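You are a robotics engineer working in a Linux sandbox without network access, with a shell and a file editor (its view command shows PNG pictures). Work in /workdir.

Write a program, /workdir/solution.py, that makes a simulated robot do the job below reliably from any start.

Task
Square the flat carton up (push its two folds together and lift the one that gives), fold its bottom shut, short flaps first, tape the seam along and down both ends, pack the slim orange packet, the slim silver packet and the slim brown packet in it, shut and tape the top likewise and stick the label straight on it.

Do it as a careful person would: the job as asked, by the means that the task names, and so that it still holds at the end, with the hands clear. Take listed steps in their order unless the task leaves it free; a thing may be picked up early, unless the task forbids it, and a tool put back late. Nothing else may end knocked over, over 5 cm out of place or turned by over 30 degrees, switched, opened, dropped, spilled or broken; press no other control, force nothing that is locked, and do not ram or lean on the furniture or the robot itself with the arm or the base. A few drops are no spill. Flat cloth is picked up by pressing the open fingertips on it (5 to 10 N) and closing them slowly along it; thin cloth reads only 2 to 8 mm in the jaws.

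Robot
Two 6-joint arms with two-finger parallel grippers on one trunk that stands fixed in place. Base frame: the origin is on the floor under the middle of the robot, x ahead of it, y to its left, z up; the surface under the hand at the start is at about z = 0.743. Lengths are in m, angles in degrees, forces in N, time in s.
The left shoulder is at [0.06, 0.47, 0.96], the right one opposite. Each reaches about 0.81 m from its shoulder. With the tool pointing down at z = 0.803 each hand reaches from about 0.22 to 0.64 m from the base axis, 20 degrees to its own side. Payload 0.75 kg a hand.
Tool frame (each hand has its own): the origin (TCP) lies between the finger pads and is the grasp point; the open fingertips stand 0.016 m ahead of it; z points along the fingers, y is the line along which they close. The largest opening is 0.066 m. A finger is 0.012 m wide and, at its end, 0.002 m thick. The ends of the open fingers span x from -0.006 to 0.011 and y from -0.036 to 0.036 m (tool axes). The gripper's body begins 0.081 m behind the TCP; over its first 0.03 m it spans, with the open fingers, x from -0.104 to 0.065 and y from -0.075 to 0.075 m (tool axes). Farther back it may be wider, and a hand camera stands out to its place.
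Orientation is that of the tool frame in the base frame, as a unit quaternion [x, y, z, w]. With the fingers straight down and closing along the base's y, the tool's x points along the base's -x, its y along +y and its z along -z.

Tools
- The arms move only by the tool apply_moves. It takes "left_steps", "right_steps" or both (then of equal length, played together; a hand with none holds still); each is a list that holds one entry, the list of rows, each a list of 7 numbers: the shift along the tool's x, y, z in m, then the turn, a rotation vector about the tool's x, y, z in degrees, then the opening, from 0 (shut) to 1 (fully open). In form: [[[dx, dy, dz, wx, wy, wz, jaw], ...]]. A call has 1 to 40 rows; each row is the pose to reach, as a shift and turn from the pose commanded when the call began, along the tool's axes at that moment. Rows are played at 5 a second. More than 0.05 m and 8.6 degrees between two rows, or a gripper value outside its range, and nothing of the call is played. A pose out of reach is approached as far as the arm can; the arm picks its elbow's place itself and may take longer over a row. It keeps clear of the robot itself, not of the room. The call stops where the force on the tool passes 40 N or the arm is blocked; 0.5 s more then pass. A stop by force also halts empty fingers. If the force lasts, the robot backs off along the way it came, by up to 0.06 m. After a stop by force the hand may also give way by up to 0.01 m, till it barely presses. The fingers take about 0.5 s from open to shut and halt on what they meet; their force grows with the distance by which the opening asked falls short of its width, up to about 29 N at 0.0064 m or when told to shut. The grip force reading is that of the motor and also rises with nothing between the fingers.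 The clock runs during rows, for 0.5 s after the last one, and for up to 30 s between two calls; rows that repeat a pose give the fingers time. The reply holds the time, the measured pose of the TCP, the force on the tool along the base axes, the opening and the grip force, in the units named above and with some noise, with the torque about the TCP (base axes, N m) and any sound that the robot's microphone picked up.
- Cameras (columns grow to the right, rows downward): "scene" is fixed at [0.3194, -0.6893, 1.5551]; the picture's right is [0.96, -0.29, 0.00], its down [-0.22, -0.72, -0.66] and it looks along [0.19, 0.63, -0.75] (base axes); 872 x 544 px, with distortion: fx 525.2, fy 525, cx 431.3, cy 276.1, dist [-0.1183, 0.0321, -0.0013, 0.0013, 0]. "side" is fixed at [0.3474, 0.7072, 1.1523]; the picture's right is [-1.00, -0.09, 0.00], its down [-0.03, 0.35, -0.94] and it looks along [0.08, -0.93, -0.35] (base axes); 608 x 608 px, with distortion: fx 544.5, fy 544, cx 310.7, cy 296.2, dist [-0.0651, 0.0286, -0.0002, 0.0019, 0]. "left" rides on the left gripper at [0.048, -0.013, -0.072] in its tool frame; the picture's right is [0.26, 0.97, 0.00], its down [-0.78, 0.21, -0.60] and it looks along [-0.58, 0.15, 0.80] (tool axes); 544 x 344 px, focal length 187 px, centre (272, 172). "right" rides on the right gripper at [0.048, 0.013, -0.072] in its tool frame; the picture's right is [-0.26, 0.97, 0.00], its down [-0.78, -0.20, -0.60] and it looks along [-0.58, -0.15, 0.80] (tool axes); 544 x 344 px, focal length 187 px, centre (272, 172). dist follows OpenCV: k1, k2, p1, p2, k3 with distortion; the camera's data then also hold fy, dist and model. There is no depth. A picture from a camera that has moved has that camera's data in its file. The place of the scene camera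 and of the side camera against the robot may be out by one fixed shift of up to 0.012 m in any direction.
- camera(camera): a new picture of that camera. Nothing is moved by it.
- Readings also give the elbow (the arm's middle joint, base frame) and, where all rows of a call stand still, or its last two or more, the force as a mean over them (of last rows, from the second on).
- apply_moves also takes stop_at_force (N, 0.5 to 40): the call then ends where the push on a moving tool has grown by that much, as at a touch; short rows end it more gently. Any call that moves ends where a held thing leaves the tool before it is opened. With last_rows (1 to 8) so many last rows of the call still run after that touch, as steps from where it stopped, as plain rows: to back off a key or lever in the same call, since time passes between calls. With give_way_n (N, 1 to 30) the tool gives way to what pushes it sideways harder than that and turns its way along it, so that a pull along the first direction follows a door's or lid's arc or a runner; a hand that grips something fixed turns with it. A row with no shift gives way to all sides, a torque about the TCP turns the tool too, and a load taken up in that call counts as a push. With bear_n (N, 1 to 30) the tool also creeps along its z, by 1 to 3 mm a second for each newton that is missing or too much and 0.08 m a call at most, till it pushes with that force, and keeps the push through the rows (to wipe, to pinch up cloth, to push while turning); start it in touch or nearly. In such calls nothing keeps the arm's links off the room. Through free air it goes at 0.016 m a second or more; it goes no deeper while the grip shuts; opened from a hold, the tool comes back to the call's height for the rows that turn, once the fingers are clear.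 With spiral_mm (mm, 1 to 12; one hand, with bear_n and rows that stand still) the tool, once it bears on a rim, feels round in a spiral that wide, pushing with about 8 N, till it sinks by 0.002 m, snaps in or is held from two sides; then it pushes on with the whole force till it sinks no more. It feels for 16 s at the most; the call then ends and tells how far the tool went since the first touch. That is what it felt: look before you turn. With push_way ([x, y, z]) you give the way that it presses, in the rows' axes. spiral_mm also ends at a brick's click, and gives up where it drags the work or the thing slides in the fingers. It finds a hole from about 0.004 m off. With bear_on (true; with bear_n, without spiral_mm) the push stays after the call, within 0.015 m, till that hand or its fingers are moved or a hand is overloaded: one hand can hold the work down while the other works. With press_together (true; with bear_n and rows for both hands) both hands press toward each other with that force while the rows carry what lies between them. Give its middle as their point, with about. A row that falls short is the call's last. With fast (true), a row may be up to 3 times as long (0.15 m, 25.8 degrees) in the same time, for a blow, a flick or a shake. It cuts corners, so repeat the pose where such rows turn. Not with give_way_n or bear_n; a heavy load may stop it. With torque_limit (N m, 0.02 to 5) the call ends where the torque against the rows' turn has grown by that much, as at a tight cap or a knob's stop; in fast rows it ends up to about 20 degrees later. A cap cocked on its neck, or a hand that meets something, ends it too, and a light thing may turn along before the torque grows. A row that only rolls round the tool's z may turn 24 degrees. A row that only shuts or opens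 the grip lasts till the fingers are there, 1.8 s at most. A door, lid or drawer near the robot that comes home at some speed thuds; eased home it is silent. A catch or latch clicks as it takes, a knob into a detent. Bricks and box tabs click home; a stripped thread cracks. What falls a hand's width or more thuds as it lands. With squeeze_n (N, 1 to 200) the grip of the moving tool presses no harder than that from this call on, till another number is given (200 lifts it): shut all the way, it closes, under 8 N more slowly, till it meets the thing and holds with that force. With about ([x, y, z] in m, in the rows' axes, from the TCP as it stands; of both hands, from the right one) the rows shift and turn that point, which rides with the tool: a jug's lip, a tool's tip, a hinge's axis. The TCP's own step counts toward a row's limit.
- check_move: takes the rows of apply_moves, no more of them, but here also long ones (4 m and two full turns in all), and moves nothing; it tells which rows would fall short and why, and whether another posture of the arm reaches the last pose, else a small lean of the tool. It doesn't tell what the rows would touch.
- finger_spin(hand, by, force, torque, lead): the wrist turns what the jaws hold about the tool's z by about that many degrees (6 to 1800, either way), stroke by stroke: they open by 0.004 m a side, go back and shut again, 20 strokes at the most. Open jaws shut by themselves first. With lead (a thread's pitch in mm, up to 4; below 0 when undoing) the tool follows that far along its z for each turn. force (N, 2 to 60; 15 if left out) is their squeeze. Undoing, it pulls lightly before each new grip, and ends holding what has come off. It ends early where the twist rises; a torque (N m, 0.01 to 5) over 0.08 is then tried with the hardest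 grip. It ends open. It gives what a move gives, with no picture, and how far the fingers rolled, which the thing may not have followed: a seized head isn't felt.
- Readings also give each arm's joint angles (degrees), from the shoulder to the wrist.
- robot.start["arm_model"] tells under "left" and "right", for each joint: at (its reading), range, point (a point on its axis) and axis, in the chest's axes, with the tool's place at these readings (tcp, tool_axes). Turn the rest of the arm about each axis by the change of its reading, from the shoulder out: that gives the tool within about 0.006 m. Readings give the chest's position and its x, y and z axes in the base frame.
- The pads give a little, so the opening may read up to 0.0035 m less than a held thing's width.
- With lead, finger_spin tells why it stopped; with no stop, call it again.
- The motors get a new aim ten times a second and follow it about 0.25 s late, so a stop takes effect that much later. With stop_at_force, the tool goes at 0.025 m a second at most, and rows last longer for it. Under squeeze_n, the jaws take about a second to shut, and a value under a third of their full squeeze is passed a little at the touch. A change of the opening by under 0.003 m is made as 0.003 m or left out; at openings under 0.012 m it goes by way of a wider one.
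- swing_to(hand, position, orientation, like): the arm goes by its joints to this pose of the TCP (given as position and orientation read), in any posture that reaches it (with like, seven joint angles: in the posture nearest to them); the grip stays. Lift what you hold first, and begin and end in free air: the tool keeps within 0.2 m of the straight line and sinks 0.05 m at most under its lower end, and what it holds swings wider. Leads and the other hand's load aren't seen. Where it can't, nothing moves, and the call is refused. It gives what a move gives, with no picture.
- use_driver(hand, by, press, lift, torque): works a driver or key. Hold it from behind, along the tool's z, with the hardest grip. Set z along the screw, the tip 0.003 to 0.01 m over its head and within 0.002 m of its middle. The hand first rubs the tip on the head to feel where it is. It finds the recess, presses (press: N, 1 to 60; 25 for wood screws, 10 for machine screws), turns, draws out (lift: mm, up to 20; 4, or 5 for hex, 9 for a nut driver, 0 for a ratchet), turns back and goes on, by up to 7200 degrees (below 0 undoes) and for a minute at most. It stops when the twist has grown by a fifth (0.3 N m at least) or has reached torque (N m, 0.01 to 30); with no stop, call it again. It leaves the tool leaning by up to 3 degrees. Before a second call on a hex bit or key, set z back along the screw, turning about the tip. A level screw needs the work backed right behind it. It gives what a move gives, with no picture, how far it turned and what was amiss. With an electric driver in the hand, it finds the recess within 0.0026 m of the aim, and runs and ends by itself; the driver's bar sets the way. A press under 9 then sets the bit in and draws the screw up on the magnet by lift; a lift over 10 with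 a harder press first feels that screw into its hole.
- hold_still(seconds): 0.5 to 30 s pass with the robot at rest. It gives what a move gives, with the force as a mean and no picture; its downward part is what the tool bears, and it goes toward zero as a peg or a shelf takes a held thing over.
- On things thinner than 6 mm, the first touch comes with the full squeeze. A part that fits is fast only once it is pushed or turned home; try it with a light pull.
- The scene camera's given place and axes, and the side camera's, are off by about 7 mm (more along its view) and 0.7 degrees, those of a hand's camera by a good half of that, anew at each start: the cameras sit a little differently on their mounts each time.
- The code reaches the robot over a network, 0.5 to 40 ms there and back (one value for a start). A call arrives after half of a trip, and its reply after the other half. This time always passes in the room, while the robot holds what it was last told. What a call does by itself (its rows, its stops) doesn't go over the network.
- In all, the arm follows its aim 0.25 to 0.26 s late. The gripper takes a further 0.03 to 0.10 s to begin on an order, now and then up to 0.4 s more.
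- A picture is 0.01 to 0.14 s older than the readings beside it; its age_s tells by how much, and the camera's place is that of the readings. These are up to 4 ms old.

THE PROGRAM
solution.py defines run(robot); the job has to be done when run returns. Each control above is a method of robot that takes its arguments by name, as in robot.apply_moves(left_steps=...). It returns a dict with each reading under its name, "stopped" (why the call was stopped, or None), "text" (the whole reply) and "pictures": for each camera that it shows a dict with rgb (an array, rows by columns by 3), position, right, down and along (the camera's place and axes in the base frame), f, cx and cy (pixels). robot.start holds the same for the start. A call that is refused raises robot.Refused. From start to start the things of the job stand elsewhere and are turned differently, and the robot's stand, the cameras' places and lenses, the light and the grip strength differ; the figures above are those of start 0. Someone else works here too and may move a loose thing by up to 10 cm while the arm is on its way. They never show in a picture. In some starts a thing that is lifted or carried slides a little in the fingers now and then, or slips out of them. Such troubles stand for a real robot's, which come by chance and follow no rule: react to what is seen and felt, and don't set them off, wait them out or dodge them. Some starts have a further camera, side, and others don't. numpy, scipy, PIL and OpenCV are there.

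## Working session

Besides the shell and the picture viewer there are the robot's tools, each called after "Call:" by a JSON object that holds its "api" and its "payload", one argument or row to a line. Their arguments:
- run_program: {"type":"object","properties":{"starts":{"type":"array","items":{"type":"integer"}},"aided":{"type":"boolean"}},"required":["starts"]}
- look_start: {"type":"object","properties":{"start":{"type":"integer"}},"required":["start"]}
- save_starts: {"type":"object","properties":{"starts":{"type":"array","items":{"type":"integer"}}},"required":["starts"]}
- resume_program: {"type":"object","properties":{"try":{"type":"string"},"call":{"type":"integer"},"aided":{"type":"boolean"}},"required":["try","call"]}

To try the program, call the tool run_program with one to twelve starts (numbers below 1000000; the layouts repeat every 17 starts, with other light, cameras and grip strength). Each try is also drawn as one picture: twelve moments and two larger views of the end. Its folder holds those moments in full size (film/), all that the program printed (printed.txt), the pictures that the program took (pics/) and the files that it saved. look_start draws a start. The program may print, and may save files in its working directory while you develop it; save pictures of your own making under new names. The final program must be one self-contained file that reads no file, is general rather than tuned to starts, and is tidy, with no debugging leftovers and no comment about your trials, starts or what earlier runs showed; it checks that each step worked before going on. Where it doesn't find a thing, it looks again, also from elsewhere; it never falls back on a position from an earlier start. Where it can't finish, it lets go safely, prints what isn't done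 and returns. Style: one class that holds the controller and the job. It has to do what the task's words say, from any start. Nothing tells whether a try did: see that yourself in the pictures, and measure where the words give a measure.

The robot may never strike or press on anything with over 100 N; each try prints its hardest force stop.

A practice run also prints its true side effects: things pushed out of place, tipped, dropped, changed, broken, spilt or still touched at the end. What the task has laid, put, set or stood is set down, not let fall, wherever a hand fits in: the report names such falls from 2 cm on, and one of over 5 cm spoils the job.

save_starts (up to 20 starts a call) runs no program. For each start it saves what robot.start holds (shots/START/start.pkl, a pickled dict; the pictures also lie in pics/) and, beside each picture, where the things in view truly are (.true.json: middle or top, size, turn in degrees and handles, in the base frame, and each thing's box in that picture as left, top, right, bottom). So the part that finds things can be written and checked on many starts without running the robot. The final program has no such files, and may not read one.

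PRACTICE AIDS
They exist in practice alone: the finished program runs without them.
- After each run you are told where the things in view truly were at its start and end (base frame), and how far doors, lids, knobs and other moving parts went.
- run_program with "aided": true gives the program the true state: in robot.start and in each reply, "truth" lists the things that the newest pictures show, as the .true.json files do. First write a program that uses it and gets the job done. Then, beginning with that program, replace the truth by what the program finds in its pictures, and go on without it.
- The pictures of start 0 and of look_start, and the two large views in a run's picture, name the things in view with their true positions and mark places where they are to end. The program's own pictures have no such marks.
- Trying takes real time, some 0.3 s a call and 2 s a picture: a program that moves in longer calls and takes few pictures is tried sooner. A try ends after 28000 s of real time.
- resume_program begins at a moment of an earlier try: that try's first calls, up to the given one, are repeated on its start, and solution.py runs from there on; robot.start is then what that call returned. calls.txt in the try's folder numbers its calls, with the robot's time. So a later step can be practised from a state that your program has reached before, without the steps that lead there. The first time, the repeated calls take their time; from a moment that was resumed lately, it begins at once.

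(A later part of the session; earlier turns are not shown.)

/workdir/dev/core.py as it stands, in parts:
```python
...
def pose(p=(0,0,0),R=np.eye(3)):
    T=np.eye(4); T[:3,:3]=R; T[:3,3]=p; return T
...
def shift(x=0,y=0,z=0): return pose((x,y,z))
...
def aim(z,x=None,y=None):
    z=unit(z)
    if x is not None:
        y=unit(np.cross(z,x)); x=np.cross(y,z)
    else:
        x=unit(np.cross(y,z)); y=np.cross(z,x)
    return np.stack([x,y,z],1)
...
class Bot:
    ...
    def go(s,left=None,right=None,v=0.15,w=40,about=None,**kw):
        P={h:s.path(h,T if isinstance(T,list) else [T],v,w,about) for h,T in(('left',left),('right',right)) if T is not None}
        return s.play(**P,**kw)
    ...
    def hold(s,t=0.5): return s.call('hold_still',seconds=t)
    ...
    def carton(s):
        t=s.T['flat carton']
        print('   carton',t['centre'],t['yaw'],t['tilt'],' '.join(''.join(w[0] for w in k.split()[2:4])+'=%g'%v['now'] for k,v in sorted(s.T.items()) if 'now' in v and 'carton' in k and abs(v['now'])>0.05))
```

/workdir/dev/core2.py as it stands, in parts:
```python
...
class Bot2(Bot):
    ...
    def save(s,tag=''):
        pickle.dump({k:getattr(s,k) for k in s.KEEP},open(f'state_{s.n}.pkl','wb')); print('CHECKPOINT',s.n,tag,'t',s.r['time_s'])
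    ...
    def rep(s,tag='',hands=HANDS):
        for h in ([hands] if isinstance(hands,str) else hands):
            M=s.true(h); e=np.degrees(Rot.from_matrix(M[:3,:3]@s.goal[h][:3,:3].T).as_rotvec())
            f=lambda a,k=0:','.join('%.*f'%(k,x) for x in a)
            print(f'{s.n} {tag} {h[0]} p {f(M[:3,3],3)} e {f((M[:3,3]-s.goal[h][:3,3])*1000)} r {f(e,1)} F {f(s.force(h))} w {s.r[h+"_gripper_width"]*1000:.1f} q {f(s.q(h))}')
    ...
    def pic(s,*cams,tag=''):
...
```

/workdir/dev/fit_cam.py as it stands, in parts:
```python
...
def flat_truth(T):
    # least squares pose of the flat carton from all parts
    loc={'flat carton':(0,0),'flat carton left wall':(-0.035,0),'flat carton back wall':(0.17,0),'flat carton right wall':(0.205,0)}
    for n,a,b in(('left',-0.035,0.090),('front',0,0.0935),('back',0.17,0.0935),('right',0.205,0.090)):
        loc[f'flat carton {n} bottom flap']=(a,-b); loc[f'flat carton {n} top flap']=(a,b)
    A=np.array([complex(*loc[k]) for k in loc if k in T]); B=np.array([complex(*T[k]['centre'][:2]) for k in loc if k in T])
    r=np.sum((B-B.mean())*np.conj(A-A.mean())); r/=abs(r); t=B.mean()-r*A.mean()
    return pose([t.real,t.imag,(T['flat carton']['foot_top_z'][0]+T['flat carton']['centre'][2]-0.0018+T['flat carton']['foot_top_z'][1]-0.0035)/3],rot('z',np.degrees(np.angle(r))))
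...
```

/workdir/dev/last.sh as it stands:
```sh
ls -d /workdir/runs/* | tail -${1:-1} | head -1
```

View /workdir/start0/pics/000_scene.png

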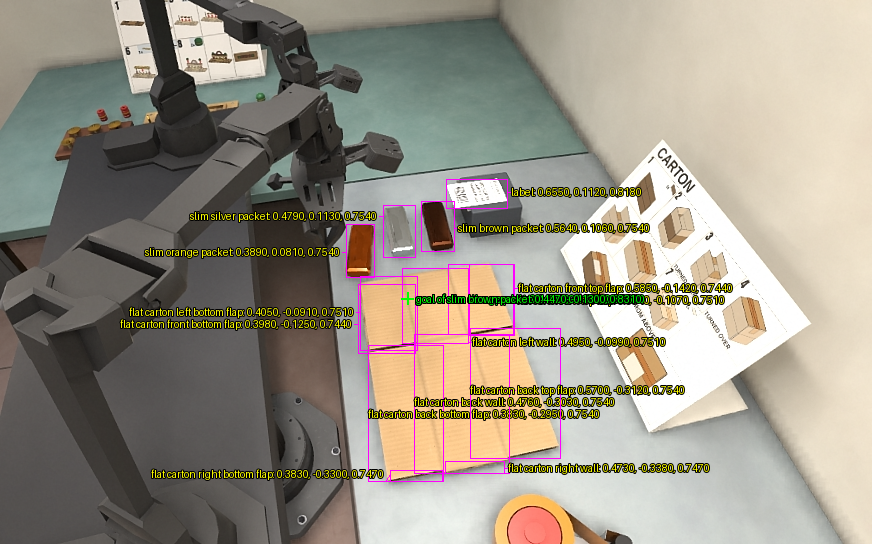

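```bash
cd /workdir && cat runs/008_start10/out.txt | head -60; ls runs/008_start10; cat dev/tools.py dev/montage.py dev/crop.py; python3 dev/montage.py v/m.png 2 1.5 runs/007_start10/p009_right_.png runs/008_start10/p003_right_.png runs/008_start10/p006_right_.png runs/008_start10/p009_right_.png
```

```text
2  r p 0.648,-0.410,0.833 e 0,-5,3 r 0.1,-0.0,-0.3 F 1,0,1 w 66.0 q 4,51,52,4,68,10
{'name': 'red tape gun', 'centre': [0.498, -0.405, 0.774], 'size': [0.307, 0.125, 0.058], 'yaw': 2.0, 'tilt': 0, 'foot_top_z': [0.745, 0.803], 'handles': [[0.406, -0.426, 0.774]]}
5  r p 0.638,-0.361,0.838 e 0,4,3 r -0.1,-0.2,0.3 F 1,0,1 w 66.0 q 15,55,46,-15,76,23
{'name': 'red tape gun', 'centre': [0.498, -0.405, 0.774], 'size': [0.307, 0.125, 0.058], 'yaw': 2.0, 'tilt': 0, 'foot_top_z': [0.745, 0.803], 'handles': [[0.406, -0.426, 0.774]]}
8  r p 0.448,-0.424,0.846 e -0,1,1 r 0.2,0.1,0.1 F 2,0,1 w 66.0 q 4,26,96,6,72,8
{'name': 'red tape gun', 'centre': [0.498, -0.405, 0.774], 'size': [0.307, 0.125, 0.058], 'yaw': 2.0, 'tilt': 0, 'foot_top_z': [0.745, 0.803], 'handles': [[0.406, -0.426, 0.774]]}
13  l p 0.398,0.132,0.778 e 0,1,-1 r 0.3,0.2,0.2 F -2,2,2 w 0.0 q 38,32,108,49,25,4
13  r p 0.454,-0.268,0.801 e 0,-1,1 r 0.2,-0.2,-0.4 F 1,0,2 w 66.0 q 17,31,100,29,51,-1
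14  l p 0.399,0.130,0.780 e 2,-2,1 r -0.5,-0.5,-0.1 F -0,1,1 w 0.0 q 38,32,108,51,25,1
14  r p 0.453,-0.268,0.799 e -0,-0,-1 r -0.2,0.4,0.4 F -3,-0,1 w 66.0 q 17,32,99,28,52,-1
15  l p 0.399,0.129,0.762 e 1,-2,2 r -0.7,-0.6,-0.2 F -1,0,1 w 0.0 q 38,35,108,56,24,-4
15  r p 0.453,-0.267,0.779 e -0,1,-0 r 0.0,-0.1,0.5 F 1,1,1 w 66.0 q 17,34,100,30,49,-3
CHECKPOINT 17  t 14.3
18  l p 0.399,0.130,0.759 e 1,2,-0 r -0.1,-0.1,-0.1 F -2,3,2 w 0.0 q 38,35,108,55,24,-3
18  r p 0.451,-0.259,0.781 e -1,-3,-2 r -0.4,0.4,0.2 F -2,-2,-1 w 66.0 q 18,34,99,29,50,-1
   carton [0.413, 0.001, 0.746] -82.0 0 bw=178 lw=2 rw=2
19  l p 0.399,0.129,0.759 e 1,4,-1 r -0.1,0.1,0.0 F -4,5,4 w 0.0 q 38,35,108,54,24,-2
19  r p 0.449,-0.251,0.786 e -2,-1,-1 r -0.5,0.4,0.7 F -1,-0,-2 w 66.0 q 19,34,98,28,50,0
   carton [0.413, 0.0, 0.746] -82.0 0 bw=178 lw=2 rw=2
20  l p 0.400,0.124,0.759 e 1,2,-0 r -0.0,0.0,-0.1 F -2,2,1 w 0.0 q 38,36,107,53,24,-0
20  r p 0.449,-0.247,0.789 e -1,-1,-2 r -0.5,0.4,0.5 F -0,-0,-2 w 66.0 q 20,33,98,28,51,1
   carton [0.414, -0.004, 0.746] -82.0 0 bw=178 lw=2 rw=2
21  l p 0.401,0.123,0.759 e 1,4,-1 r 0.0,0.1,0.1 F -2,4,2 w 0.0 q 38,36,106,53,24,0
21  r p 0.449,-0.241,0.794 e -1,-0,-1 r -0.5,0.3,0.5 F -0,-0,-2 w 66.0 q 21,33,98,28,51,2
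   carton [0.414, -0.006, 0.746] -82.0 0 bw=178 lw=2 rw=2
22  l p 0.402,0.120,0.760 e 3,4,0 r -0.0,0.0,0.3 F -3,4,3 w 0.0 q 39,36,106,52,24,1
22  r p 0.448,-0.236,0.797 e -1,0,-2 r -0.5,0.2,0.4 F -0,0,-1 w 66.0 q 21,33,97,28,51,3
   carton [0.415, -0.008, 0.746] -82.0 0 bw=178 lw=2 rw=2
23  l p 0.402,0.117,0.759 e 1,4,-1 r 0.1,0.1,0.2 F -2,4,2 w 0.0 q 39,36,105,52,24,2
23  r p 0.448,-0.231,0.801 e -1,0,-2 r -0.4,0.2,0.4 F -0,0,-1 w 66.0 q 22,32,97,28,52,4
   carton [0.415, -0.012, 0.746] -82.0 0 bw=178 lw=2 rw=2
24  l p 0.403,0.114,0.760 e 2,3,0 r 0.0,-0.1,0.1 F -3,4,3 w 0.0 q 39,36,105,51,24,3
24  r p 0.448,-0.226,0.806 e -0,-0,-1 r -0.5,0.1,0.3 F -0,-1,-2 w 66.0 q 22,32,96,27,52,5
   carton [0.415, -0.015, 0.746] -82.0 0 bw=178 lw=2 rw=2
25  l p 0.403,0.111,0.759 e 2,3,0 r 0.0,0.0,0.2 F -3,4,3 w 0.0 q 40,37,104,50,24,4
25  r p 0.446,-0.221,0.810 e -0,-0,-1 r -0.4,0.1,0.2 F -0,1,-2 w 66.0 q 23,32,96,27,53,6
   carton [0.416, -0.018, 0.746] -82.0 0 bw=178 lw=2 rw=2
CHECKPOINT 25  t 20.3
26 30 l p 0.397,0.127,0.759 e -1,-0,-0 r -0.6,0.1,0.0 F 3,-2,-2 w 0.0 q 38,35,108,56,24,-3
26 30 r p 0.448,-0.228,0.857 e -0,0,-2 r -0.3,0.2,0.4 F 0,0,-2 w 66.0 q 21,26,95,30,59,4
   carton [0.416, -0.019, 0.746] -82.0 0 bw=178 lw=2 rw=2
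27 60 l p 0.397,0.127,0.759 e -1,-0,-0 r -0.6,0.1,0.0 F 2,-1,-2 w 0.0 q 38,35,108,56,24,-3
27 60 r p 0.440,-0.171,0.925 e 0,0,0 r -0.3,0.1,0.2 F -1,-0,-2 w 66.0 q 24,23,90,39,65,6
   carton [0.416, -0.019, 0.746] -82.0 0 bw=178 lw=2 rw=2
28 81 l p 0.397,0.127,0.759 e -1,-0,-0 r -0.6,0.1,0.0 F 3,-2,-2 w 0.0 q 38,35,108,56,24,-3
28 81 r p 0.433,-0.117,0.948 e 1,1,-0 r -0.1,0.4,-0.2 F -2,-2,0 w 66.0 q 28,25,86,47,64,7
   carton [0.416, -0.019, 0.746] -82.0 0 bw=178 lw=2 rw=2
29 96 l p 0.397,0.127,0.759 e -1,-0,-0 r -0.6,0.1,0.0 F 3,-3,-2 w 0.0 q 38,35,108,56,24,-3
29 96 r p 0.426,-0.075,0.949 e -1,1,-1 r -0.1,0.1,0.3 F -3,-2,-1 w 66.0 q 31,27,84,53,61,6
   carton [0.416, -0.019, 0.746] -82.0 0 bw=178 lw=2 rw=2
CHECKPOINT 32  t 28.3
33 90 r p 0.430,-0.101,0.950 e -0,1,-2 r -0.3,0.0,0.5 F 4,3,-1 w 66.0 q 29,25,86,51,63,5
   carton [0.416, -0.019, 0.746] -82.0 0 bw=178 lw=2 rw=2
34 80 r p 0.435,-0.128,0.947 e 0,1,-0 r -0.2,0.0,0.6 F 5,2,-1 w 66.0 q 26,24,87,47,65,5
   carton [0.416, -0.019, 0.746] -82.0 0 bw=178 lw=2 rw=2
35 70 r p 0.437,-0.154,0.938 e -1,2,-1 r -0.2,0.3,0.7 F 4,2,-1 w 66.0 q 25,23,88,43,66,5
   carton [0.416, -0.019, 0.746] -82.0 0 bw=178 lw=2 rw=2
36 60 r p 0.441,-0.180,0.924 e 0,0,-2 r -0.3,-0.0,0.7 F 4,2,-1 w 66.0 q 23,23,90,40,65,4
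   carton [0.416, -0.019, 0.746] -82.0 0 bw=178 lw=2 rw=2
37 50 r p 0.445,-0.201,0.907 e 1,1,-0 r -0.3,0.0,0.6 F 1,1,2 w 66.0 q 21,23,92,36,64,4
calls.txt
exp_used.py
film
film.png
out.txt
p003_right_.json
p003_right_.png
p006_right_.json
p006_right_.png
p009_right_.json
p009_right_.png
p016_left_.json
p016_left_.png
p017_right_.json
p017_right_.png
p030_scene_.json
p030_scene_.png
p031_right_.json
p031_right_.png
p032_left_.json
p032_left_.png
p039_scene_.json
p039_scene_.png
pics
printed.txt
solution.py
state_17.pkl
state_25.pkl
state_32.pkl
state_39.pkl
"""offline helpers: load pictures, project, rectify"""
import json,cv2,numpy as np
def load(f):
    f=f.replace('.png','').replace('.json','')
    c=json.load(open(f+'.json'))
    for k in('position','right','down','along'): c[k]=np.array(c[k])
    c['rgb']=cv2.imread(f+'.png')[:,:,::-1].copy()
    return c
def project(c,P):
    P=np.asarray(P,float); d=P-c['position']
    z=d@c['along']; x=d@c['right']/z; y=d@c['down']/z
    if 'dist' in c:
        k1,k2,p1,p2,k3=c['dist']; r2=x*x+y*y; g=1+k1*r2+k2*r2*r2+k3*r2**3
        x,y=x*g+2*p1*x*y+p2*(r2+2*x*x),y*g+p1*(r2+2*y*y)+2*p2*x*y
    uv=np.stack([c['cx']+c['f']*x,c['cy']+c.get('fy',c['f'])*y],-1)
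    uv[z<=0]=-1e4
    return uv
def rectify(c,o,ex,ey,xr,yr,res=0.0005,grid=0.01):
    """picture on the plane o+a*ex+b*ey ; a to the right, b up"""
    a=np.arange(xr[0],xr[1],res); b=np.arange(yr[1],yr[0],-res)
    A,B=np.meshgrid(a,b)
    P=np.array(o)+A[...,None]*np.array(ex)+B[...,None]*np.array(ey)
    uv=(project(c,P)-0.5).astype(np.float32)
    im=cv2.remap(c['rgb'][:,:,::-1].copy(),uv[...,0],uv[...,1],cv2.INTER_CUBIC)
    if grid:
        ov=im.copy()
        for g in np.arange(np.ceil(xr[0]/grid),xr[1]/grid):
            x=int(round((g*grid-xr[0])/res)); cv2.line(ov,(x,0),(x,im.shape[0]),(0,255,255) if g%5==0 else (255,255,255),1)
        for g in np.arange(np.ceil(yr[0]/grid),yr[1]/grid):
            y=int(round((yr[1]-g*grid)/res)); cv2.line(ov,(0,y),(im.shape[1],y),(0,255,255) if g%5==0 else (255,255,255),1)
        im=cv2.addWeighted(im,0.75,ov,0.25,0)
        for g in np.arange(np.ceil(xr[0]/grid),xr[1]/grid):
            if g%5==0: cv2.putText(im,'%d'%round(g*grid*1000),(int((g*grid-xr[0])/res)+2,12),0,0.4,(0,255,0),1)
        for g in np.arange(np.ceil(yr[0]/grid),yr[1]/grid):
            if g%5==0: cv2.putText(im,'%d'%round(g*grid*1000),(2,int((yr[1]-g*grid)/res)-2),0,0.4,(0,255,0),1)
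    return im
import sys,cv2,numpy as np
def montage(files,out,cols=3,scale=1.0,labels=None):
    ims=[cv2.imread(f) if isinstance(f,str) else f for f in files]
    h=max(i.shape[0] for i in ims);w=max(i.shape[1] for i in ims)
    rows=(len(ims)+cols-1)//cols
    M=np.zeros((rows*h,cols*w,3),np.uint8)
    for k,i in enumerate(ims):
        M[k//cols*h:k//cols*h+i.shape[0],k%cols*w:k%cols*w+i.shape[1]]=i
    M=cv2.resize(M,None,fx=scale,fy=scale,interpolation=cv2.INTER_AREA if scale<1 else cv2.INTER_CUBIC)
    for k,f in enumerate(files):
        t=labels[k] if labels else ('/'.join(f.split('/')[-3:]) if isinstance(f,str) else str(k))
        cv2.putText(M,t,(int(k%cols*w*scale)+4,int(k//cols*h*scale)+14),0,0.45,(0,255,255),1)
    cv2.imwrite(out,M)
if __name__=='__main__':
    montage(sys.argv[4:],sys.argv[1],int(sys.argv[2]),float(sys.argv[3]))
import sys,cv2
f,x0,y0,x1,y1,s,out=sys.argv[1],*map(int,sys.argv[2:6]),float(sys.argv[6]),sys.argv[7]
im=cv2.imread(f)[y0:y1,x0:x1]
cv2.imwrite(out,cv2.resize(im,None,fx=s,fy=s,interpolation=cv2.INTER_CUBIC))
```

View /workdir/v/m.png

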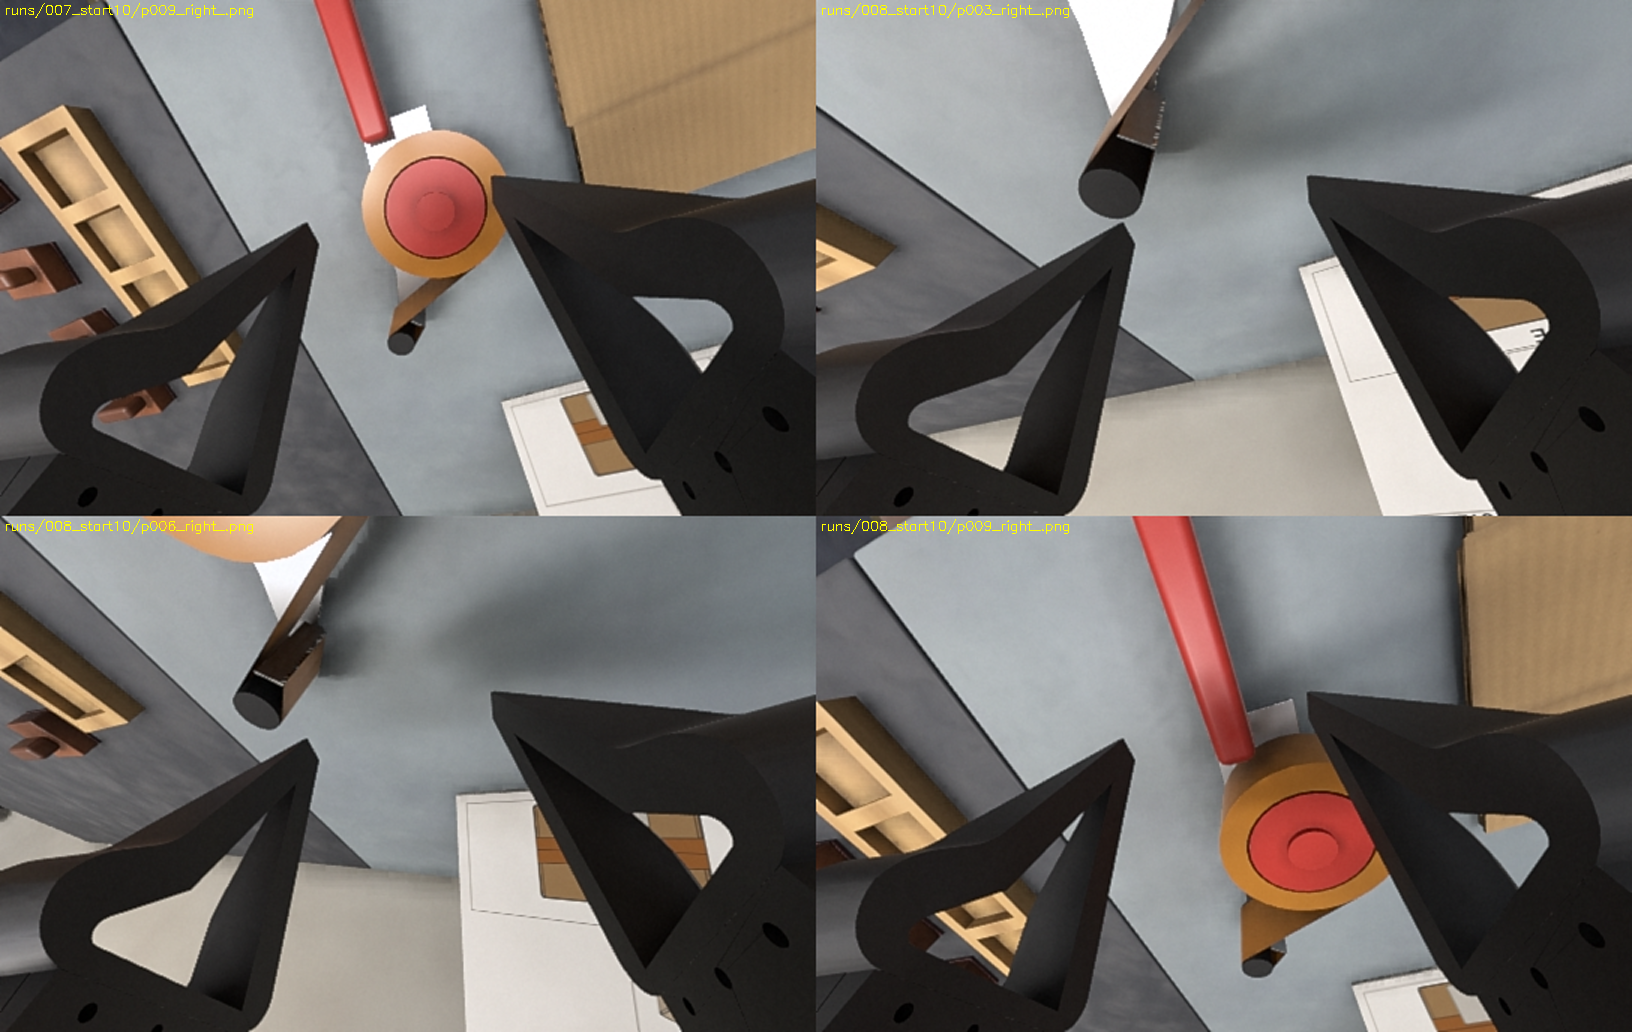

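```bash
cd /workdir && sed -n 1,40p dev/fit_cam.py; cat > dev/exp.py <<'E'
from core2 import *
from fit_cam import flat_truth
def run(robot):
    b=Bot2(robot,state=('008_start10',17)); T=b.T
    def frame():
        F=flat_truth(T); b.m.update(F=F); return F[:3,3],F[:3,0],F[:3,1]
    c,u,v=frame()
    def tip(a,z,lean,y=0):
        d=-Z*np.cos(np.radians(lean))-u*np.sin(np.radians(lean))
        return pose(c+u*a+Z*z,aim(d,x=-v))@shift(-0.003,-y,-0.016)
    ang=lambda:180-T['flat carton back wall']['now']
    for z0 in(0.006,0.004,0.002):
        b.go(left=tip(-0.124,0.001,-30),right=tip(0.297,z0,18,-0.033),v=0.04); b.rep()
        for k in range(1,6):
            b.go(left=tip(-0.122+k*0.007,0.001,-30),right=tip(0.291-k*0.007,z0,18,-0.033),v=0.04); b.rep(); b.carton()
            if ang()>6: break
        for j in range(1,6):
            if ang()>6: break
            b.go(left=tip(-0.122+k*0.007+j*0.003,0.001,-30),right=tip(0.291-k*0.007-j*0.003,z0+j*0.005,18,-0.033),v=0.04); b.rep(); b.carton()
        if ang()>6: break
        b.go(left=tip(-0.14,0.002,-30),right=tip(0.31,0.01,18,-0.033),v=0.06); c,u,v=frame()
    b.pic('side','right'); b.save()
    def arc(a,push): return tip(0.12+0.17*np.cos(np.radians(a))-push,0.17*np.sin(np.radians(a))-push*0.1,18+max(0,a-20)*0.35,-0.033)
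    for a0,a1 in((12,30),(30,60),(60,81),(81,96)):
        b.go(left=tip(-0.116,0.001,-30),right=[arc(a,0.012) for a in np.arange(a0+3,a1+1,3)],v=0.06); b.rep(a1); b.carton()
    b.pic('scene','side','left'); b.save()
    for a in(90,80,70,60,50): b.go(right=arc(a,0.003),v=0.06); b.rep(a,'right'); b.carton()
    b.hold(5); b.pic('scene'); b.carton(); b.save()
E
python3 dev/dry.py
```

```text
import sys,glob; sys.path.insert(0,'/workdir/dev')
from core import *; from tools import *; from montage import montage
from scipy.optimize import least_squares
from scipy.ndimage import map_coordinates
def flat_truth(T):
    # least squares pose of the flat carton from all parts
    loc={'flat carton':(0,0),'flat carton left wall':(-0.035,0),'flat carton back wall':(0.17,0),'flat carton right wall':(0.205,0)}
    for n,a,b in(('left',-0.035,0.090),('front',0,0.0935),('back',0.17,0.0935),('right',0.205,0.090)):
        loc[f'flat carton {n} bottom flap']=(a,-b); loc[f'flat carton {n} top flap']=(a,b)
    A=np.array([complex(*loc[k]) for k in loc if k in T]); B=np.array([complex(*T[k]['centre'][:2]) for k in loc if k in T])
    r=np.sum((B-B.mean())*np.conj(A-A.mean())); r/=abs(r); t=B.mean()-r*A.mean()
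    return pose([t.real,t.imag,(T['flat carton']['foot_top_z'][0]+T['flat carton']['centre'][2]-0.0018+T['flat carton']['foot_top_z'][1]-0.0035)/3],rot('z',np.degrees(np.angle(r))))
def outline():
    zt=lambda a:np.interp(a,[-0.12,0.05],[0.007,0.013])
    H=0.1355
    E=[]
    for sg in(-1,1):
        for a in np.arange(-0.11,0.28,0.008):
            if abs(a-0.05)>0.008: E.append(((a,sg*(H if a>0.05 else H-0.0035),zt(a)),(0,sg,0)))
        for b in np.arange(0.06,0.13,0.006):
            E.append(((-0.1165,sg*b,0.007),(-1,0,0))); E.append(((0.2865,sg*b,0.013),(1,0,0)))
    return np.array([e[0] for e in E]),np.array([e[1] for e in E],float)
def campose(c): return pose(c['position'],Rot.from_matrix(np.stack([c['right'],c['down'],c['along']],1)).as_matrix())
def withpose(c,C):
    d=dict(c); d['position']=C[:3,3]; d['right'],d['down'],d['along']=C[:3,:3].T; return d
if __name__=='__main__':
    ims=[]
    for f in sorted(glob.glob('/workdir/runs/006_start7/p*.png'))[4::8]:
        c=load(f); F=flat_truth(c['truth']); P,N=outline()
        im=c['rgb'][:,:,::-1].copy()
        for u in project(c,at(F,P)): cv2.circle(im,tuple(int(x) for x in u),1,(255,0,0),-1)
        ims.append(im)
    montage(ims,'/workdir/v/a.png',3,1.0)
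dry ok 49
```

Call:
{"api": "resume_program", "payload": {
  "try": "runs/008_start10",
  "call": 17,
  "aided": true
}}

```text
start 10: the program ran to its end; ended at 66 s after 52 calls; force stops 1, the hardest at 40 N; side effects: parcel is still touched; picture: runs/009_start10/film.png
truly, at the start (base frame, m): flat carton middle [0.413, 0.0, 0.746], turned -82.0 degrees; slim orange packet middle [0.299, 0.311, 0.756], turned 91.0 degrees; flat carton inside top [0.369, -0.006, 0.833], turned -82.0 degrees; slim silver packet middle [0.405, 0.243, 0.756], turned -92.0 degrees; slim brown packet middle [0.491, 0.248, 0.756], turned -85.0 degrees; label middle [0.588, 0.278, 0.82], turned -69.0 degrees; flat carton left bottom flap middle [0.319, 0.022, 0.753], turned to 0.0 degrees (shut 90.0, open 0.0); flat carton front bottom flap middle [0.32, -0.013, 0.746], turned to 0.0 degrees (shut 90.0, open 0.0); flat carton left wall middle [0.408, 0.035, 0.753], turned to 2.0 degrees (shut 90.0, open 0.0); flat carton back bottom flap middle [0.344, -0.181, 0.756], turned to 0.0 degrees (shut 90.0, open 0.0); flat carton back wall middle [0.437, -0.168, 0.756], turned to 178.0 degrees (shut 90.0, open 0.0); flat carton left top flap middle [0.497, 0.047, 0.753], turned to 0.0 degrees (shut 90.0, open 0.0); flat carton front top flap middle [0.506, 0.013, 0.746], turned to 0.0 degrees (shut 90.0, open 0.0); flat carton right bottom flap middle [0.352, -0.215, 0.749], turned to -0.0 degrees (shut 90.0, open 0.0); flat carton right wall middle [0.441, -0.203, 0.749], turned to 2.0 degrees (shut 90.0, open 0.0); flat carton back top flap middle [0.529, -0.155, 0.756], turned to 0.0 degrees (shut 90.0, open 0.0)
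truly, at the end (base frame, m): flat carton middle [0.414, 0.037, 0.755], turned -76.0 degrees; slim orange packet middle [0.299, 0.311, 0.756], turned 91.0 degrees; flat carton inside top [0.371, 0.022, 0.842], turned -76.0 degrees; slim silver packet middle [0.405, 0.243, 0.756], turned -92.0 degrees; slim brown packet middle [0.49, 0.253, 0.756], turned -84.0 degrees; label middle [0.588, 0.278, 0.82], turned -69.0 degrees; flat carton left wall middle [0.405, 0.071, 0.764], turned to 2.0 degrees (shut 90.0, open 0.0); flat carton left top flap middle [0.493, 0.092, 0.764], turned to -0.1 degrees (shut 90.0, open 0.0); flat carton left bottom flap middle [0.318, 0.049, 0.764], turned to 0.1 degrees (shut 90.0, open 0.0); flat carton front top flap middle [0.505, 0.059, 0.756], turned to 0.4 degrees (shut 90.0, open 0.0); flat carton front bottom flap middle [0.322, 0.015, 0.755], turned to 0.1 degrees (shut 90.0, open 0.0); flat carton back wall middle [0.454, -0.128, 0.756], turned to 178.0 degrees (shut 90.0, open 0.0); flat carton right wall middle [0.462, -0.162, 0.748], turned to 2.0 degrees (shut 90.0, open 0.0); flat carton back bottom flap middle [0.363, -0.151, 0.756], turned to 0.2 degrees (shut 90.0, open 0.0); flat carton right bottom flap middle [0.375, -0.183, 0.748], turned to 0.1 degrees (shut 90.0, open 0.0); flat carton back top flap middle [0.545, -0.106, 0.756], turned to 0.1 degrees (shut 90.0, open 0.0)
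truly, parts that move: flat carton left bottom flap turns from 90 (shut) to 0 (open) degrees: 0 at the start, 0 to 0.1 on the way, 0.1 at the end; flat carton front bottom flap turns from 90 (shut) to 0 (open) degrees: 0 at the start, 0 to 0.2 on the way, 0.1 at the end; flat carton left wall turns from 90 (shut) to 0 (open) degrees: 2 at the start, 2 to 2 on the way, 2 at the end; flat carton back bottom flap turns from 90 (shut) to 0 (open) degrees: 0 at the start, 0 to 0.2 on the way, 0.2 at the end; flat carton back wall turns from 90 (shut) to 0 (open) degrees: 178 at the start, 178 to 178 on the way, 178 at the end; flat carton left top flap turns from 90 (shut) to 0 (open) degrees: 0 at the start, -0.2 to 0 on the way, -0.1 at the end; flat carton front top flap turns from 90 (shut) to 0 (open) degrees: 0 at the start, 0 to 0.5 on the way, 0.4 at the end; flat carton right bottom flap turns from 90 (shut) to 0 (open) degrees: -0 at the start, -0 to 0.1 on the way, 0.1 at the end
```

```bash
cd /workdir && cat $(dev/last.sh)/out.txt
```

```text
18  l p 0.399,0.130,0.761 e 1,-2,2 r -0.7,-0.5,-0.2 F -1,1,2 w 0.0 q 38,35,108,56,24,-4
18  r p 0.453,-0.267,0.776 e 0,1,0 r 0.1,-0.2,0.6 F 1,1,1 w 66.0 q 17,34,100,30,49,-4
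19  l p 0.401,0.129,0.759 e 2,6,-0 r 0.1,0.2,0.3 F -4,7,4 w 0.0 q 38,35,107,53,24,-1
19  r p 0.453,-0.261,0.774 e 2,-6,-2 r -0.4,0.3,-0.5 F -3,-4,1 w 66.0 q 18,35,99,29,49,-1
   carton [0.414, 0.0, 0.746] -82.0 0 bw=178 lw=2 rw=2
20  l p 0.406,0.126,0.759 e 6,11,-0 r 0.3,0.1,0.7 F -6,11,8 w 0.0 q 38,36,106,52,24,2
20  r p 0.454,-0.262,0.773 e 4,-14,-3 r -0.9,0.2,-0.8 F -3,-10,2 w 66.0 q 18,35,99,28,48,-0
   carton [0.417, -0.002, 0.746] -83.0 0 bw=178 lw=2 rw=2
21  l p 0.410,0.124,0.759 e 9,16,-0 r 0.5,0.2,1.2 F -7,16,10 w 0.0 q 38,36,105,50,24,4
21  r p 0.457,-0.264,0.772 e 8,-23,-4 r -1.2,0.1,-1.5 F -2,-13,2 w 66.0 q 18,35,98,28,48,0
   carton [0.421, -0.004, 0.746] -83.0 0 bw=178 lw=2 rw=2
22  l p 0.414,0.122,0.759 e 12,21,-0 r 0.7,0.1,1.6 F -8,20,13 w 0.0 q 38,37,104,48,24,6
22  r p 0.460,-0.266,0.771 e 12,-32,-5 r -1.7,-0.1,-2.0 F -2,-16,1 w 66.0 q 18,36,98,27,48,1
   carton [0.425, -0.006, 0.746] -83.0 0 bw=178 lw=2 rw=2
23  l p 0.419,0.119,0.760 e 16,25,0 r 0.7,0.0,1.9 F -8,24,17 w 0.0 q 38,37,102,47,25,7
23  r p 0.462,-0.268,0.771 e 14,-41,-5 r -2.3,-0.2,-2.6 F -2,-21,2 w 66.0 q 18,36,98,26,48,2
   carton [0.429, -0.008, 0.746] -83.0 0 bw=178 lw=2 rw=2
24  l p 0.421,0.119,0.759 e 18,27,-0 r 0.6,0.0,2.1 F -9,25,17 w 0.0 q 38,38,102,47,25,7
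24  r p 0.462,-0.270,0.771 e 15,-46,-10 r -2.5,0.3,-2.8 F 1,-21,-2 w 66.0 q 18,36,97,26,49,3
   carton [0.43, -0.009, 0.747] -84.0 0 bw=178 lw=2 rw=2
25  l p 0.422,0.118,0.759 e 19,29,-1 r 0.7,0.2,2.3 F -10,27,18 w 0.0 q 38,38,101,46,25,8
25  r p 0.463,-0.270,0.777 e 16,-49,-9 r -2.8,0.2,-2.9 F 1,-22,-2 w 66.0 q 18,35,97,25,50,4
   carton [0.431, -0.01, 0.748] -84.0 1 bw=178 lw=2 rw=2
26  l p 0.424,0.117,0.759 e 20,32,-0 r 0.9,0.1,2.3 F -10,28,18 w 0.0 q 38,38,101,46,25,9
26  r p 0.464,-0.270,0.781 e 18,-53,-10 r -3.0,0.1,-3.2 F 2,-23,-2 w 66.0 q 18,35,97,25,50,5
   carton [0.433, -0.011, 0.75] -84.0 2 bw=178 lw=2 rw=2
27  l p 0.427,0.116,0.759 e 23,33,-0 r 0.9,0.0,2.6 F -10,32,19 w 0.0 q 38,38,100,45,25,10
27  r p 0.466,-0.272,0.787 e 20,-57,-9 r -3.2,0.0,-3.5 F 2,-24,-1 w 66.0 q 17,34,96,24,51,5
   carton [0.435, -0.012, 0.751] -84.0 2 bw=178 lw=2 rw=2
28  l p 0.428,0.115,0.759 e 23,35,-0 r 1.0,0.1,2.7 F -12,32,21 w 0.0 q 38,39,100,44,26,11
28  r p 0.467,-0.272,0.791 e 21,-61,-10 r -3.3,0.1,-3.5 F 2,-26,-1 w 66.0 q 17,34,96,24,52,6
   carton [0.436, -0.013, 0.753] -84.0 3 bw=178 lw=2 rw=2
30  l p 0.388,0.147,0.760 e 0,1,-0 r 0.0,-0.1,-0.1 F 2,-1,-2 w 0.0 q 37,33,113,60,22,-7
30  r p 0.457,-0.250,0.774 e -1,0,-0 r -0.2,0.1,0.3 F -3,-2,1 w 66.0 q 19,36,96,29,50,-2
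31  l p 0.391,0.141,0.760 e 1,4,-0 r 0.2,-0.3,0.1 F -4,6,4 w 0.0 q 38,33,112,58,21,-5
31  r p 0.457,-0.244,0.773 e 1,-6,-1 r -0.5,0.2,-0.1 F -3,-4,2 w 66.0 q 20,36,96,28,50,-1
   carton [0.409, 0.015, 0.747] -79.0 0 bb=0.1 bt=0.1 bw=178 fb=0.2 ft=0.5 lt=-0.2 lw=2 rb=0.1 rw=2
32  l p 0.395,0.139,0.759 e 4,9,-1 r 0.4,-0.3,0.4 F -5,12,8 w 0.0 q 38,34,111,56,22,-3
32  r p 0.460,-0.245,0.772 e 5,-15,-3 r -1.0,-0.1,-0.4 F -2,-8,1 w 66.0 q 20,37,95,28,50,0
   carton [0.412, 0.012, 0.747] -80.0 0 bb=0.1 bt=0.1 bw=178 fb=0.2 ft=0.5 lt=-0.2 lw=2 rb=0.1 rw=2
33  l p 0.398,0.137,0.759 e 6,13,-1 r 0.4,-0.0,0.6 F -8,16,12 w 0.0 q 38,34,110,55,22,-1
33  r p 0.464,-0.248,0.772 e 10,-24,-3 r -1.3,-0.3,-1.3 F -2,-13,1 w 66.0 q 20,37,95,27,50,1
   carton [0.416, 0.01, 0.746] -80.0 0 bb=0.1 bt=0.1 bw=178 fb=0.2 ft=0.5 lt=-0.2 lw=2 rb=0.1 rw=2
34  l p 0.401,0.135,0.759 e 8,19,-1 r 0.7,-0.1,0.7 F -9,20,14 w 0.0 q 38,35,109,53,22,1
34  r p 0.466,-0.249,0.771 e 14,-32,-4 r -1.6,-0.4,-1.9 F -2,-17,2 w 66.0 q 19,37,94,27,50,2
   carton [0.419, 0.008, 0.746] -80.0 0 bb=0.1 bt=0.1 bw=178 fb=0.2 ft=0.5 lt=-0.2 lw=2 rb=0.1 rw=2
35  l p 0.405,0.133,0.759 e 11,23,-1 r 0.8,0.1,0.9 F -10,23,16 w 0.0 q 38,35,107,51,23,3
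35  r p 0.470,-0.252,0.770 e 19,-42,-4 r -2.1,-0.7,-2.6 F -0,-19,1 w 66.0 q 19,38,94,26,50,3
   carton [0.423, 0.006, 0.746] -80.0 0 bb=0.1 bt=0.1 bw=178 fb=0.2 ft=0.5 lt=-0.2 lw=2 rb=0.1 rw=2
36  l p 0.407,0.131,0.759 e 12,25,-1 r 0.9,0.2,0.9 F -11,24,17 w 0.0 q 38,35,107,50,23,4
36  r p 0.469,-0.254,0.771 e 19,-47,-8 r -2.6,0.0,-2.9 F 3,-20,-3 w 66.0 q 19,38,94,25,50,4
   carton [0.424, 0.004, 0.747] -80.0 0 bb=0.1 bt=0.1 bw=178 fb=0.2 ft=0.5 lt=-0.2 lw=2 rb=0.1 rw=2
37  l p 0.409,0.130,0.760 e 14,26,-0 r 1.0,0.2,1.0 F -12,27,18 w 0.0 q 38,36,106,50,23,5
37  r p 0.471,-0.254,0.777 e 21,-50,-7 r -2.9,-0.2,-3.0 F 4,-20,-2 w 66.0 q 19,37,93,25,51,4
   carton [0.426, 0.003, 0.749] -80.0 1 bb=0.1 bt=0.1 bw=178 fb=0.2 ft=0.5 lt=-0.2 lw=2 rb=0.1 rw=2
38  l p 0.411,0.129,0.759 e 14,29,-1 r 1.1,0.3,1.2 F -13,28,20 w 0.0 q 38,36,106,49,23,6
38  r p 0.472,-0.255,0.782 e 23,-53,-8 r -3.1,-0.4,-3.2 F 4,-23,-2 w 66.0 q 19,36,93,24,52,5
   carton [0.427, 0.003, 0.75] -80.0 2 bb=0.1 bt=0.1 bw=178 fb=0.2 ft=0.5 lt=-0.1 lw=2 rb=0.1 rw=2
39  l p 0.413,0.128,0.759 e 16,30,-1 r 1.2,0.2,1.2 F -13,30,21 w 0.0 q 38,36,105,48,23,7
39  r p 0.474,-0.256,0.787 e 25,-57,-8 r -3.2,-0.6,-3.5 F 4,-24,-2 w 66.0 q 19,36,93,24,52,6
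   carton [0.429, 0.002, 0.752] -80.0 2 bb=0.1 bt=0.1 bw=178 fb=0.2 ft=0.5 lt=-0.1 lw=2 rb=0.1 rw=2
   >> 40 stops so far: 1, the hardest at 40 N
   >> 40 stopped in row 1 (left hand): the force on the tool passed its limit at 40 N (the readings are from after the stop); the commanded pose is now the measured one
40  l p 0.414,0.127,0.760 e 4,-6,7 r -1.0,-0.8,-0.4 F 0,2,4 w 0.0 q 38,36,105,48,24,7
40  r p 0.476,-0.256,0.792 e 9,6,19 r 0.7,-2.3,0.3 F 0,-1,-0 w 66.0 q 19,35,92,23,53,6
   carton [0.431, 0.001, 0.753] -80.0 3 bb=0.1 bt=0.1 bw=178 fb=0.2 ft=0.5 lt=-0.1 lw=2 rb=0.1 rw=2
   >> 41 stops so far: 1, the hardest at 40 N
   >> 42 stops so far: 1, the hardest at 40 N
42  l p 0.388,0.155,0.772 e 3,-3,8 r -1.0,-0.6,0.3 F 3,-2,-2 w 0.0 q 36,30,116,63,21,-9
42  r p 0.470,-0.233,0.782 e 3,2,5 r 0.3,-0.9,0.5 F -3,-1,1 w 66.0 q 20,38,91,28,52,-2
   >> 43 stops so far: 1, the hardest at 40 N
43  l p 0.392,0.148,0.771 e 4,-2,7 r -0.9,-0.7,0.5 F -2,1,0 w 0.0 q 37,31,114,61,21,-6
43  r p 0.467,-0.220,0.782 e 3,3,5 r 0.3,-0.8,0.5 F -3,-2,-0 w 66.0 q 22,38,91,28,52,-0
   carton [0.416, 0.022, 0.754] -77.0 3 bb=0.2 bt=0.1 bw=178 fb=0.1 ft=0.5 lb=0.1 lt=-0.2 lw=2 rb=0.1 rw=2
   >> 44 stops so far: 1, the hardest at 40 N
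44  l p 0.394,0.141,0.772 e 5,-2,7 r -0.9,-0.7,0.5 F -3,3,0 w 0.0 q 38,31,113,59,21,-4
44  r p 0.466,-0.214,0.783 e 3,2,6 r 0.4,-0.8,0.5 F -3,-2,1 w 66.0 q 23,38,90,28,52,1
   carton [0.417, 0.015, 0.754] -77.0 3 bb=0.2 bt=0.1 bw=178 fb=0.1 ft=0.5 lb=0.1 lt=-0.2 lw=2 rb=0.1 rw=2
   >> 45 stops so far: 1, the hardest at 40 N
45  l p 0.394,0.135,0.772 e 4,-1,7 r -0.7,-0.6,0.6 F -2,3,1 w 0.0 q 38,32,112,57,21,-1
45  r p 0.465,-0.207,0.783 e 3,2,6 r 0.1,-1.1,0.8 F -4,-2,1 w 66.0 q 24,38,90,28,52,2
   carton [0.419, 0.008, 0.754] -77.0 3 bb=0.2 bt=0.1 bw=178 fb=0.1 ft=0.5 lb=0.1 lt=-0.2 lw=2 rb=0.1 rw=2
   >> 46 stops so far: 1, the hardest at 40 N
46  l p 0.396,0.128,0.772 e 4,-2,8 r -0.7,-0.6,0.6 F -3,3,0 w 0.0 q 39,32,110,56,21,1
46  r p 0.464,-0.200,0.783 e 4,2,6 r 0.1,-1.2,0.6 F -2,-2,0 w 66.0 q 24,38,89,28,52,3
   carton [0.42, 0.002, 0.754] -77.0 3 bb=0.2 bt=0.1 bw=178 fb=0.1 ft=0.5 lb=0.1 lt=-0.1 lw=2 rb=0.1 rw=2
   >> 47 stops so far: 1, the hardest at 40 N
47  l p 0.397,0.121,0.772 e 4,-2,8 r -0.6,-0.7,0.5 F -2,2,0 w 0.0 q 40,33,109,54,21,4
47  r p 0.462,-0.193,0.783 e 3,3,6 r 0.2,-1.2,0.6 F -3,-1,1 w 66.0 q 25,39,89,28,52,4
   carton [0.422, -0.005, 0.754] -77.0 3 bb=0.2 bt=0.1 bw=178 fb=0.1 ft=0.5 lb=0.1 lt=-0.1 lw=2 rb=0.1 rw=2
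   >> 48 stops so far: 1, the hardest at 40 N
48  l p 0.398,0.118,0.773 e 4,-2,8 r -0.6,-0.7,0.5 F -3,3,0 w 0.0 q 40,33,108,53,21,5
48  r p 0.461,-0.191,0.787 e 3,1,5 r 0.0,-0.8,0.4 F -0,-1,-2 w 66.0 q 26,38,88,27,53,4
   carton [0.422, -0.008, 0.754] -77.0 3 bb=0.2 bt=0.1 bw=178 fb=0.1 ft=0.5 lb=0.1 lt=-0.1 lw=2 rb=0.1 rw=2
   >> 49 stops so far: 1, the hardest at 40 N
49  l p 0.399,0.115,0.773 e 5,-2,8 r -0.6,-0.7,0.5 F -3,2,1 w 0.0 q 40,34,108,52,21,6
49  r p 0.460,-0.188,0.792 e 2,1,5 r 0.1,-0.8,0.5 F -1,-1,-1 w 66.0 q 26,38,88,27,53,5
   carton [0.423, -0.01, 0.754] -77.0 3 bb=0.2 bt=0.1 bw=178 fb=0.1 ft=0.5 lb=0.1 lt=-0.1 lw=2 rb=0.1 rw=2
   >> 50 stops so far: 1, the hardest at 40 N
50  l p 0.399,0.112,0.772 e 4,-1,8 r -0.7,-0.6,0.5 F -2,3,1 w 0.0 q 40,34,107,52,21,6
50  r p 0.459,-0.185,0.797 e 2,2,5 r 0.1,-0.8,0.4 F 0,-1,-2 w 66.0 q 26,37,88,27,54,6
   carton [0.423, -0.013, 0.754] -77.0 3 bb=0.2 bt=0.1 bw=178 fb=0.1 ft=0.5 lb=0.1 lt=-0.1 lw=2 rb=0.1 rw=2
   >> 51 stops so far: 1, the hardest at 40 N
51  l p 0.400,0.109,0.773 e 5,-1,9 r -0.8,-0.8,0.4 F -2,2,1 w 0.0 q 41,34,106,52,21,7
51  r p 0.458,-0.182,0.801 e 2,2,4 r 0.0,-0.9,0.4 F 0,0,-2 w 66.0 q 27,37,88,26,54,7
   carton [0.424, -0.016, 0.754] -77.0 3 bb=0.2 bt=0.1 bw=178 fb=0.1 ft=0.5 lb=0.1 lt=-0.1 lw=2 rb=0.1 rw=2
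   >> 52 stops so far: 1, the hardest at 40 N
52  l p 0.401,0.107,0.772 e 5,-1,8 r -0.7,-0.7,0.3 F -1,2,1 w 0.0 q 41,34,106,51,21,8
52  r p 0.458,-0.179,0.807 e 2,1,5 r 0.0,-0.9,0.4 F 2,-2,-2 w 66.0 q 27,36,87,26,55,7
   carton [0.424, -0.019, 0.754] -77.0 3 bb=0.2 bt=0.1 bw=178 fb=0.1 ft=0.5 lb=0.1 lt=-0.1 lw=2 rb=0.1 rw=2
   >> 53 stops so far: 1, the hardest at 40 N
CHECKPOINT 55  t 45.7
   >> 56 stops so far: 1, the hardest at 40 N
56 30 l p 0.388,0.163,0.774 e 4,-2,7 r -0.9,-0.7,0.5 F -2,2,0 w 0.0 q 36,29,117,64,20,-10
56 30 r p 0.462,-0.180,0.869 e 0,2,5 r 0.3,-0.9,0.4 F 1,-0,-3 w 66.0 q 25,31,85,29,63,6
   carton [0.413, 0.037, 0.755] -76.0 3 bb=0.2 bt=0.1 bw=178 fb=0.1 ft=0.4 lb=0.1 lt=-0.1 lw=2 rb=0.1 rt=0.2 rw=2
   >> 57 stops so far: 1, the hardest at 40 N
57 60 l p 0.388,0.163,0.774 e 4,-2,7 r -0.9,-0.7,0.5 F -2,2,0 w 0.0 q 36,29,117,64,20,-10
57 60 r p 0.447,-0.125,0.936 e -1,1,6 r 0.4,-0.8,0.4 F -1,-1,-2 w 66.0 q 28,28,79,38,69,8
   carton [0.413, 0.037, 0.755] -76.0 3 bb=0.2 bt=0.1 bw=178 fb=0.1 ft=0.4 lb=0.1 lt=-0.1 lw=2 rb=0.1 rt=0.2 rw=2
   >> 58 stops so far: 1, the hardest at 40 N
58 81 l p 0.388,0.163,0.774 e 4,-2,7 r -0.9,-0.7,0.5 F -2,2,-0 w 0.0 q 36,29,117,64,20,-10
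58 81 r p 0.435,-0.072,0.959 e -2,1,6 r 0.2,-1.1,0.6 F -3,-3,-1 w 66.0 q 32,30,74,45,68,10
   carton [0.413, 0.037, 0.755] -76.0 3 bb=0.2 bt=0.1 bw=178 fb=0.1 ft=0.4 lb=0.1 lt=-0.1 lw=2 rb=0.1 rt=0.2 rw=2
   >> 59 stops so far: 1, the hardest at 40 N
59 96 l p 0.388,0.163,0.774 e 4,-2,7 r -0.9,-0.7,0.5 F -1,2,1 w 0.0 q 36,29,117,64,20,-10
59 96 r p 0.426,-0.032,0.962 e -2,1,7 r 0.3,-1.3,0.6 F -4,-3,-1 w 66.0 q 35,33,72,51,66,9
   carton [0.413, 0.037, 0.755] -76.0 3 bb=0.2 bt=0.1 bw=178 fb=0.1 ft=0.4 lb=0.1 lt=-0.1 lw=2 rb=0.1 rt=0.2 rw=2
CHECKPOINT 62  t 54.6
   >> 63 stops so far: 1, the hardest at 40 N
63 90 r p 0.432,-0.056,0.962 e -2,2,6 r 0.2,-1.1,0.7 F 4,3,-0 w 66.0 q 33,31,74,49,67,9
   carton [0.414, 0.037, 0.755] -76.0 3 bb=0.2 bt=0.1 bw=178 fb=0.1 ft=0.4 lb=0.1 lt=-0.1 lw=2 rb=0.1 rt=0.2 rw=2
   >> 64 stops so far: 1, the hardest at 40 N
64 80 r p 0.437,-0.083,0.958 e -2,1,5 r 0.3,-1.0,1.0 F 5,2,0 w 66.0 q 31,30,76,45,69,8
   carton [0.414, 0.037, 0.755] -76.0 3 bb=0.2 bt=0.1 bw=178 fb=0.1 ft=0.4 lb=0.1 lt=-0.1 lw=2 rb=0.1 rt=0.2 rw=2
   >> 65 stops so far: 1, the hardest at 40 N
65 70 r p 0.443,-0.108,0.949 e -2,2,5 r 0.2,-1.1,0.6 F 5,2,-1 w 66.0 q 29,28,78,42,69,8
   carton [0.414, 0.037, 0.755] -76.0 3 bb=0.2 bt=0.1 bw=178 fb=0.1 ft=0.4 lb=0.1 lt=-0.1 lw=2 rb=0.1 rt=0.2 rw=2
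   >> 66 stops so far: 1, the hardest at 40 N
66 60 r p 0.450,-0.133,0.936 e -1,2,6 r 0.3,-1.1,0.6 F 4,2,1 w 66.0 q 27,28,80,38,69,7
   carton [0.414, 0.037, 0.755] -76.0 3 bb=0.2 bt=0.1 bw=178 fb=0.1 ft=0.4 lb=0.1 lt=-0.1 lw=2 rb=0.1 rt=0.2 rw=2
   >> 67 stops so far: 1, the hardest at 40 N
67 50 r p 0.455,-0.155,0.919 e -0,2,7 r 0.2,-1.5,0.8 F 1,-0,2 w 66.0 q 26,28,82,35,68,6
   carton [0.414, 0.037, 0.755] -76.0 3 bb=0.2 bt=0.1 bw=178 fb=0.1 ft=0.4 lb=0.1 lt=-0.1 lw=2 rb=0.1 rt=0.2 rw=2
   >> 68 stops so far: 1, the hardest at 40 N
   carton [0.414, 0.037, 0.755] -76.0 3 bb=0.2 bt=0.1 bw=178 fb=0.1 ft=0.4 lb=0.1 lt=-0.1 lw=2 rb=0.1 rt=0.2 rw=2
CHECKPOINT 69  t 65.8
```

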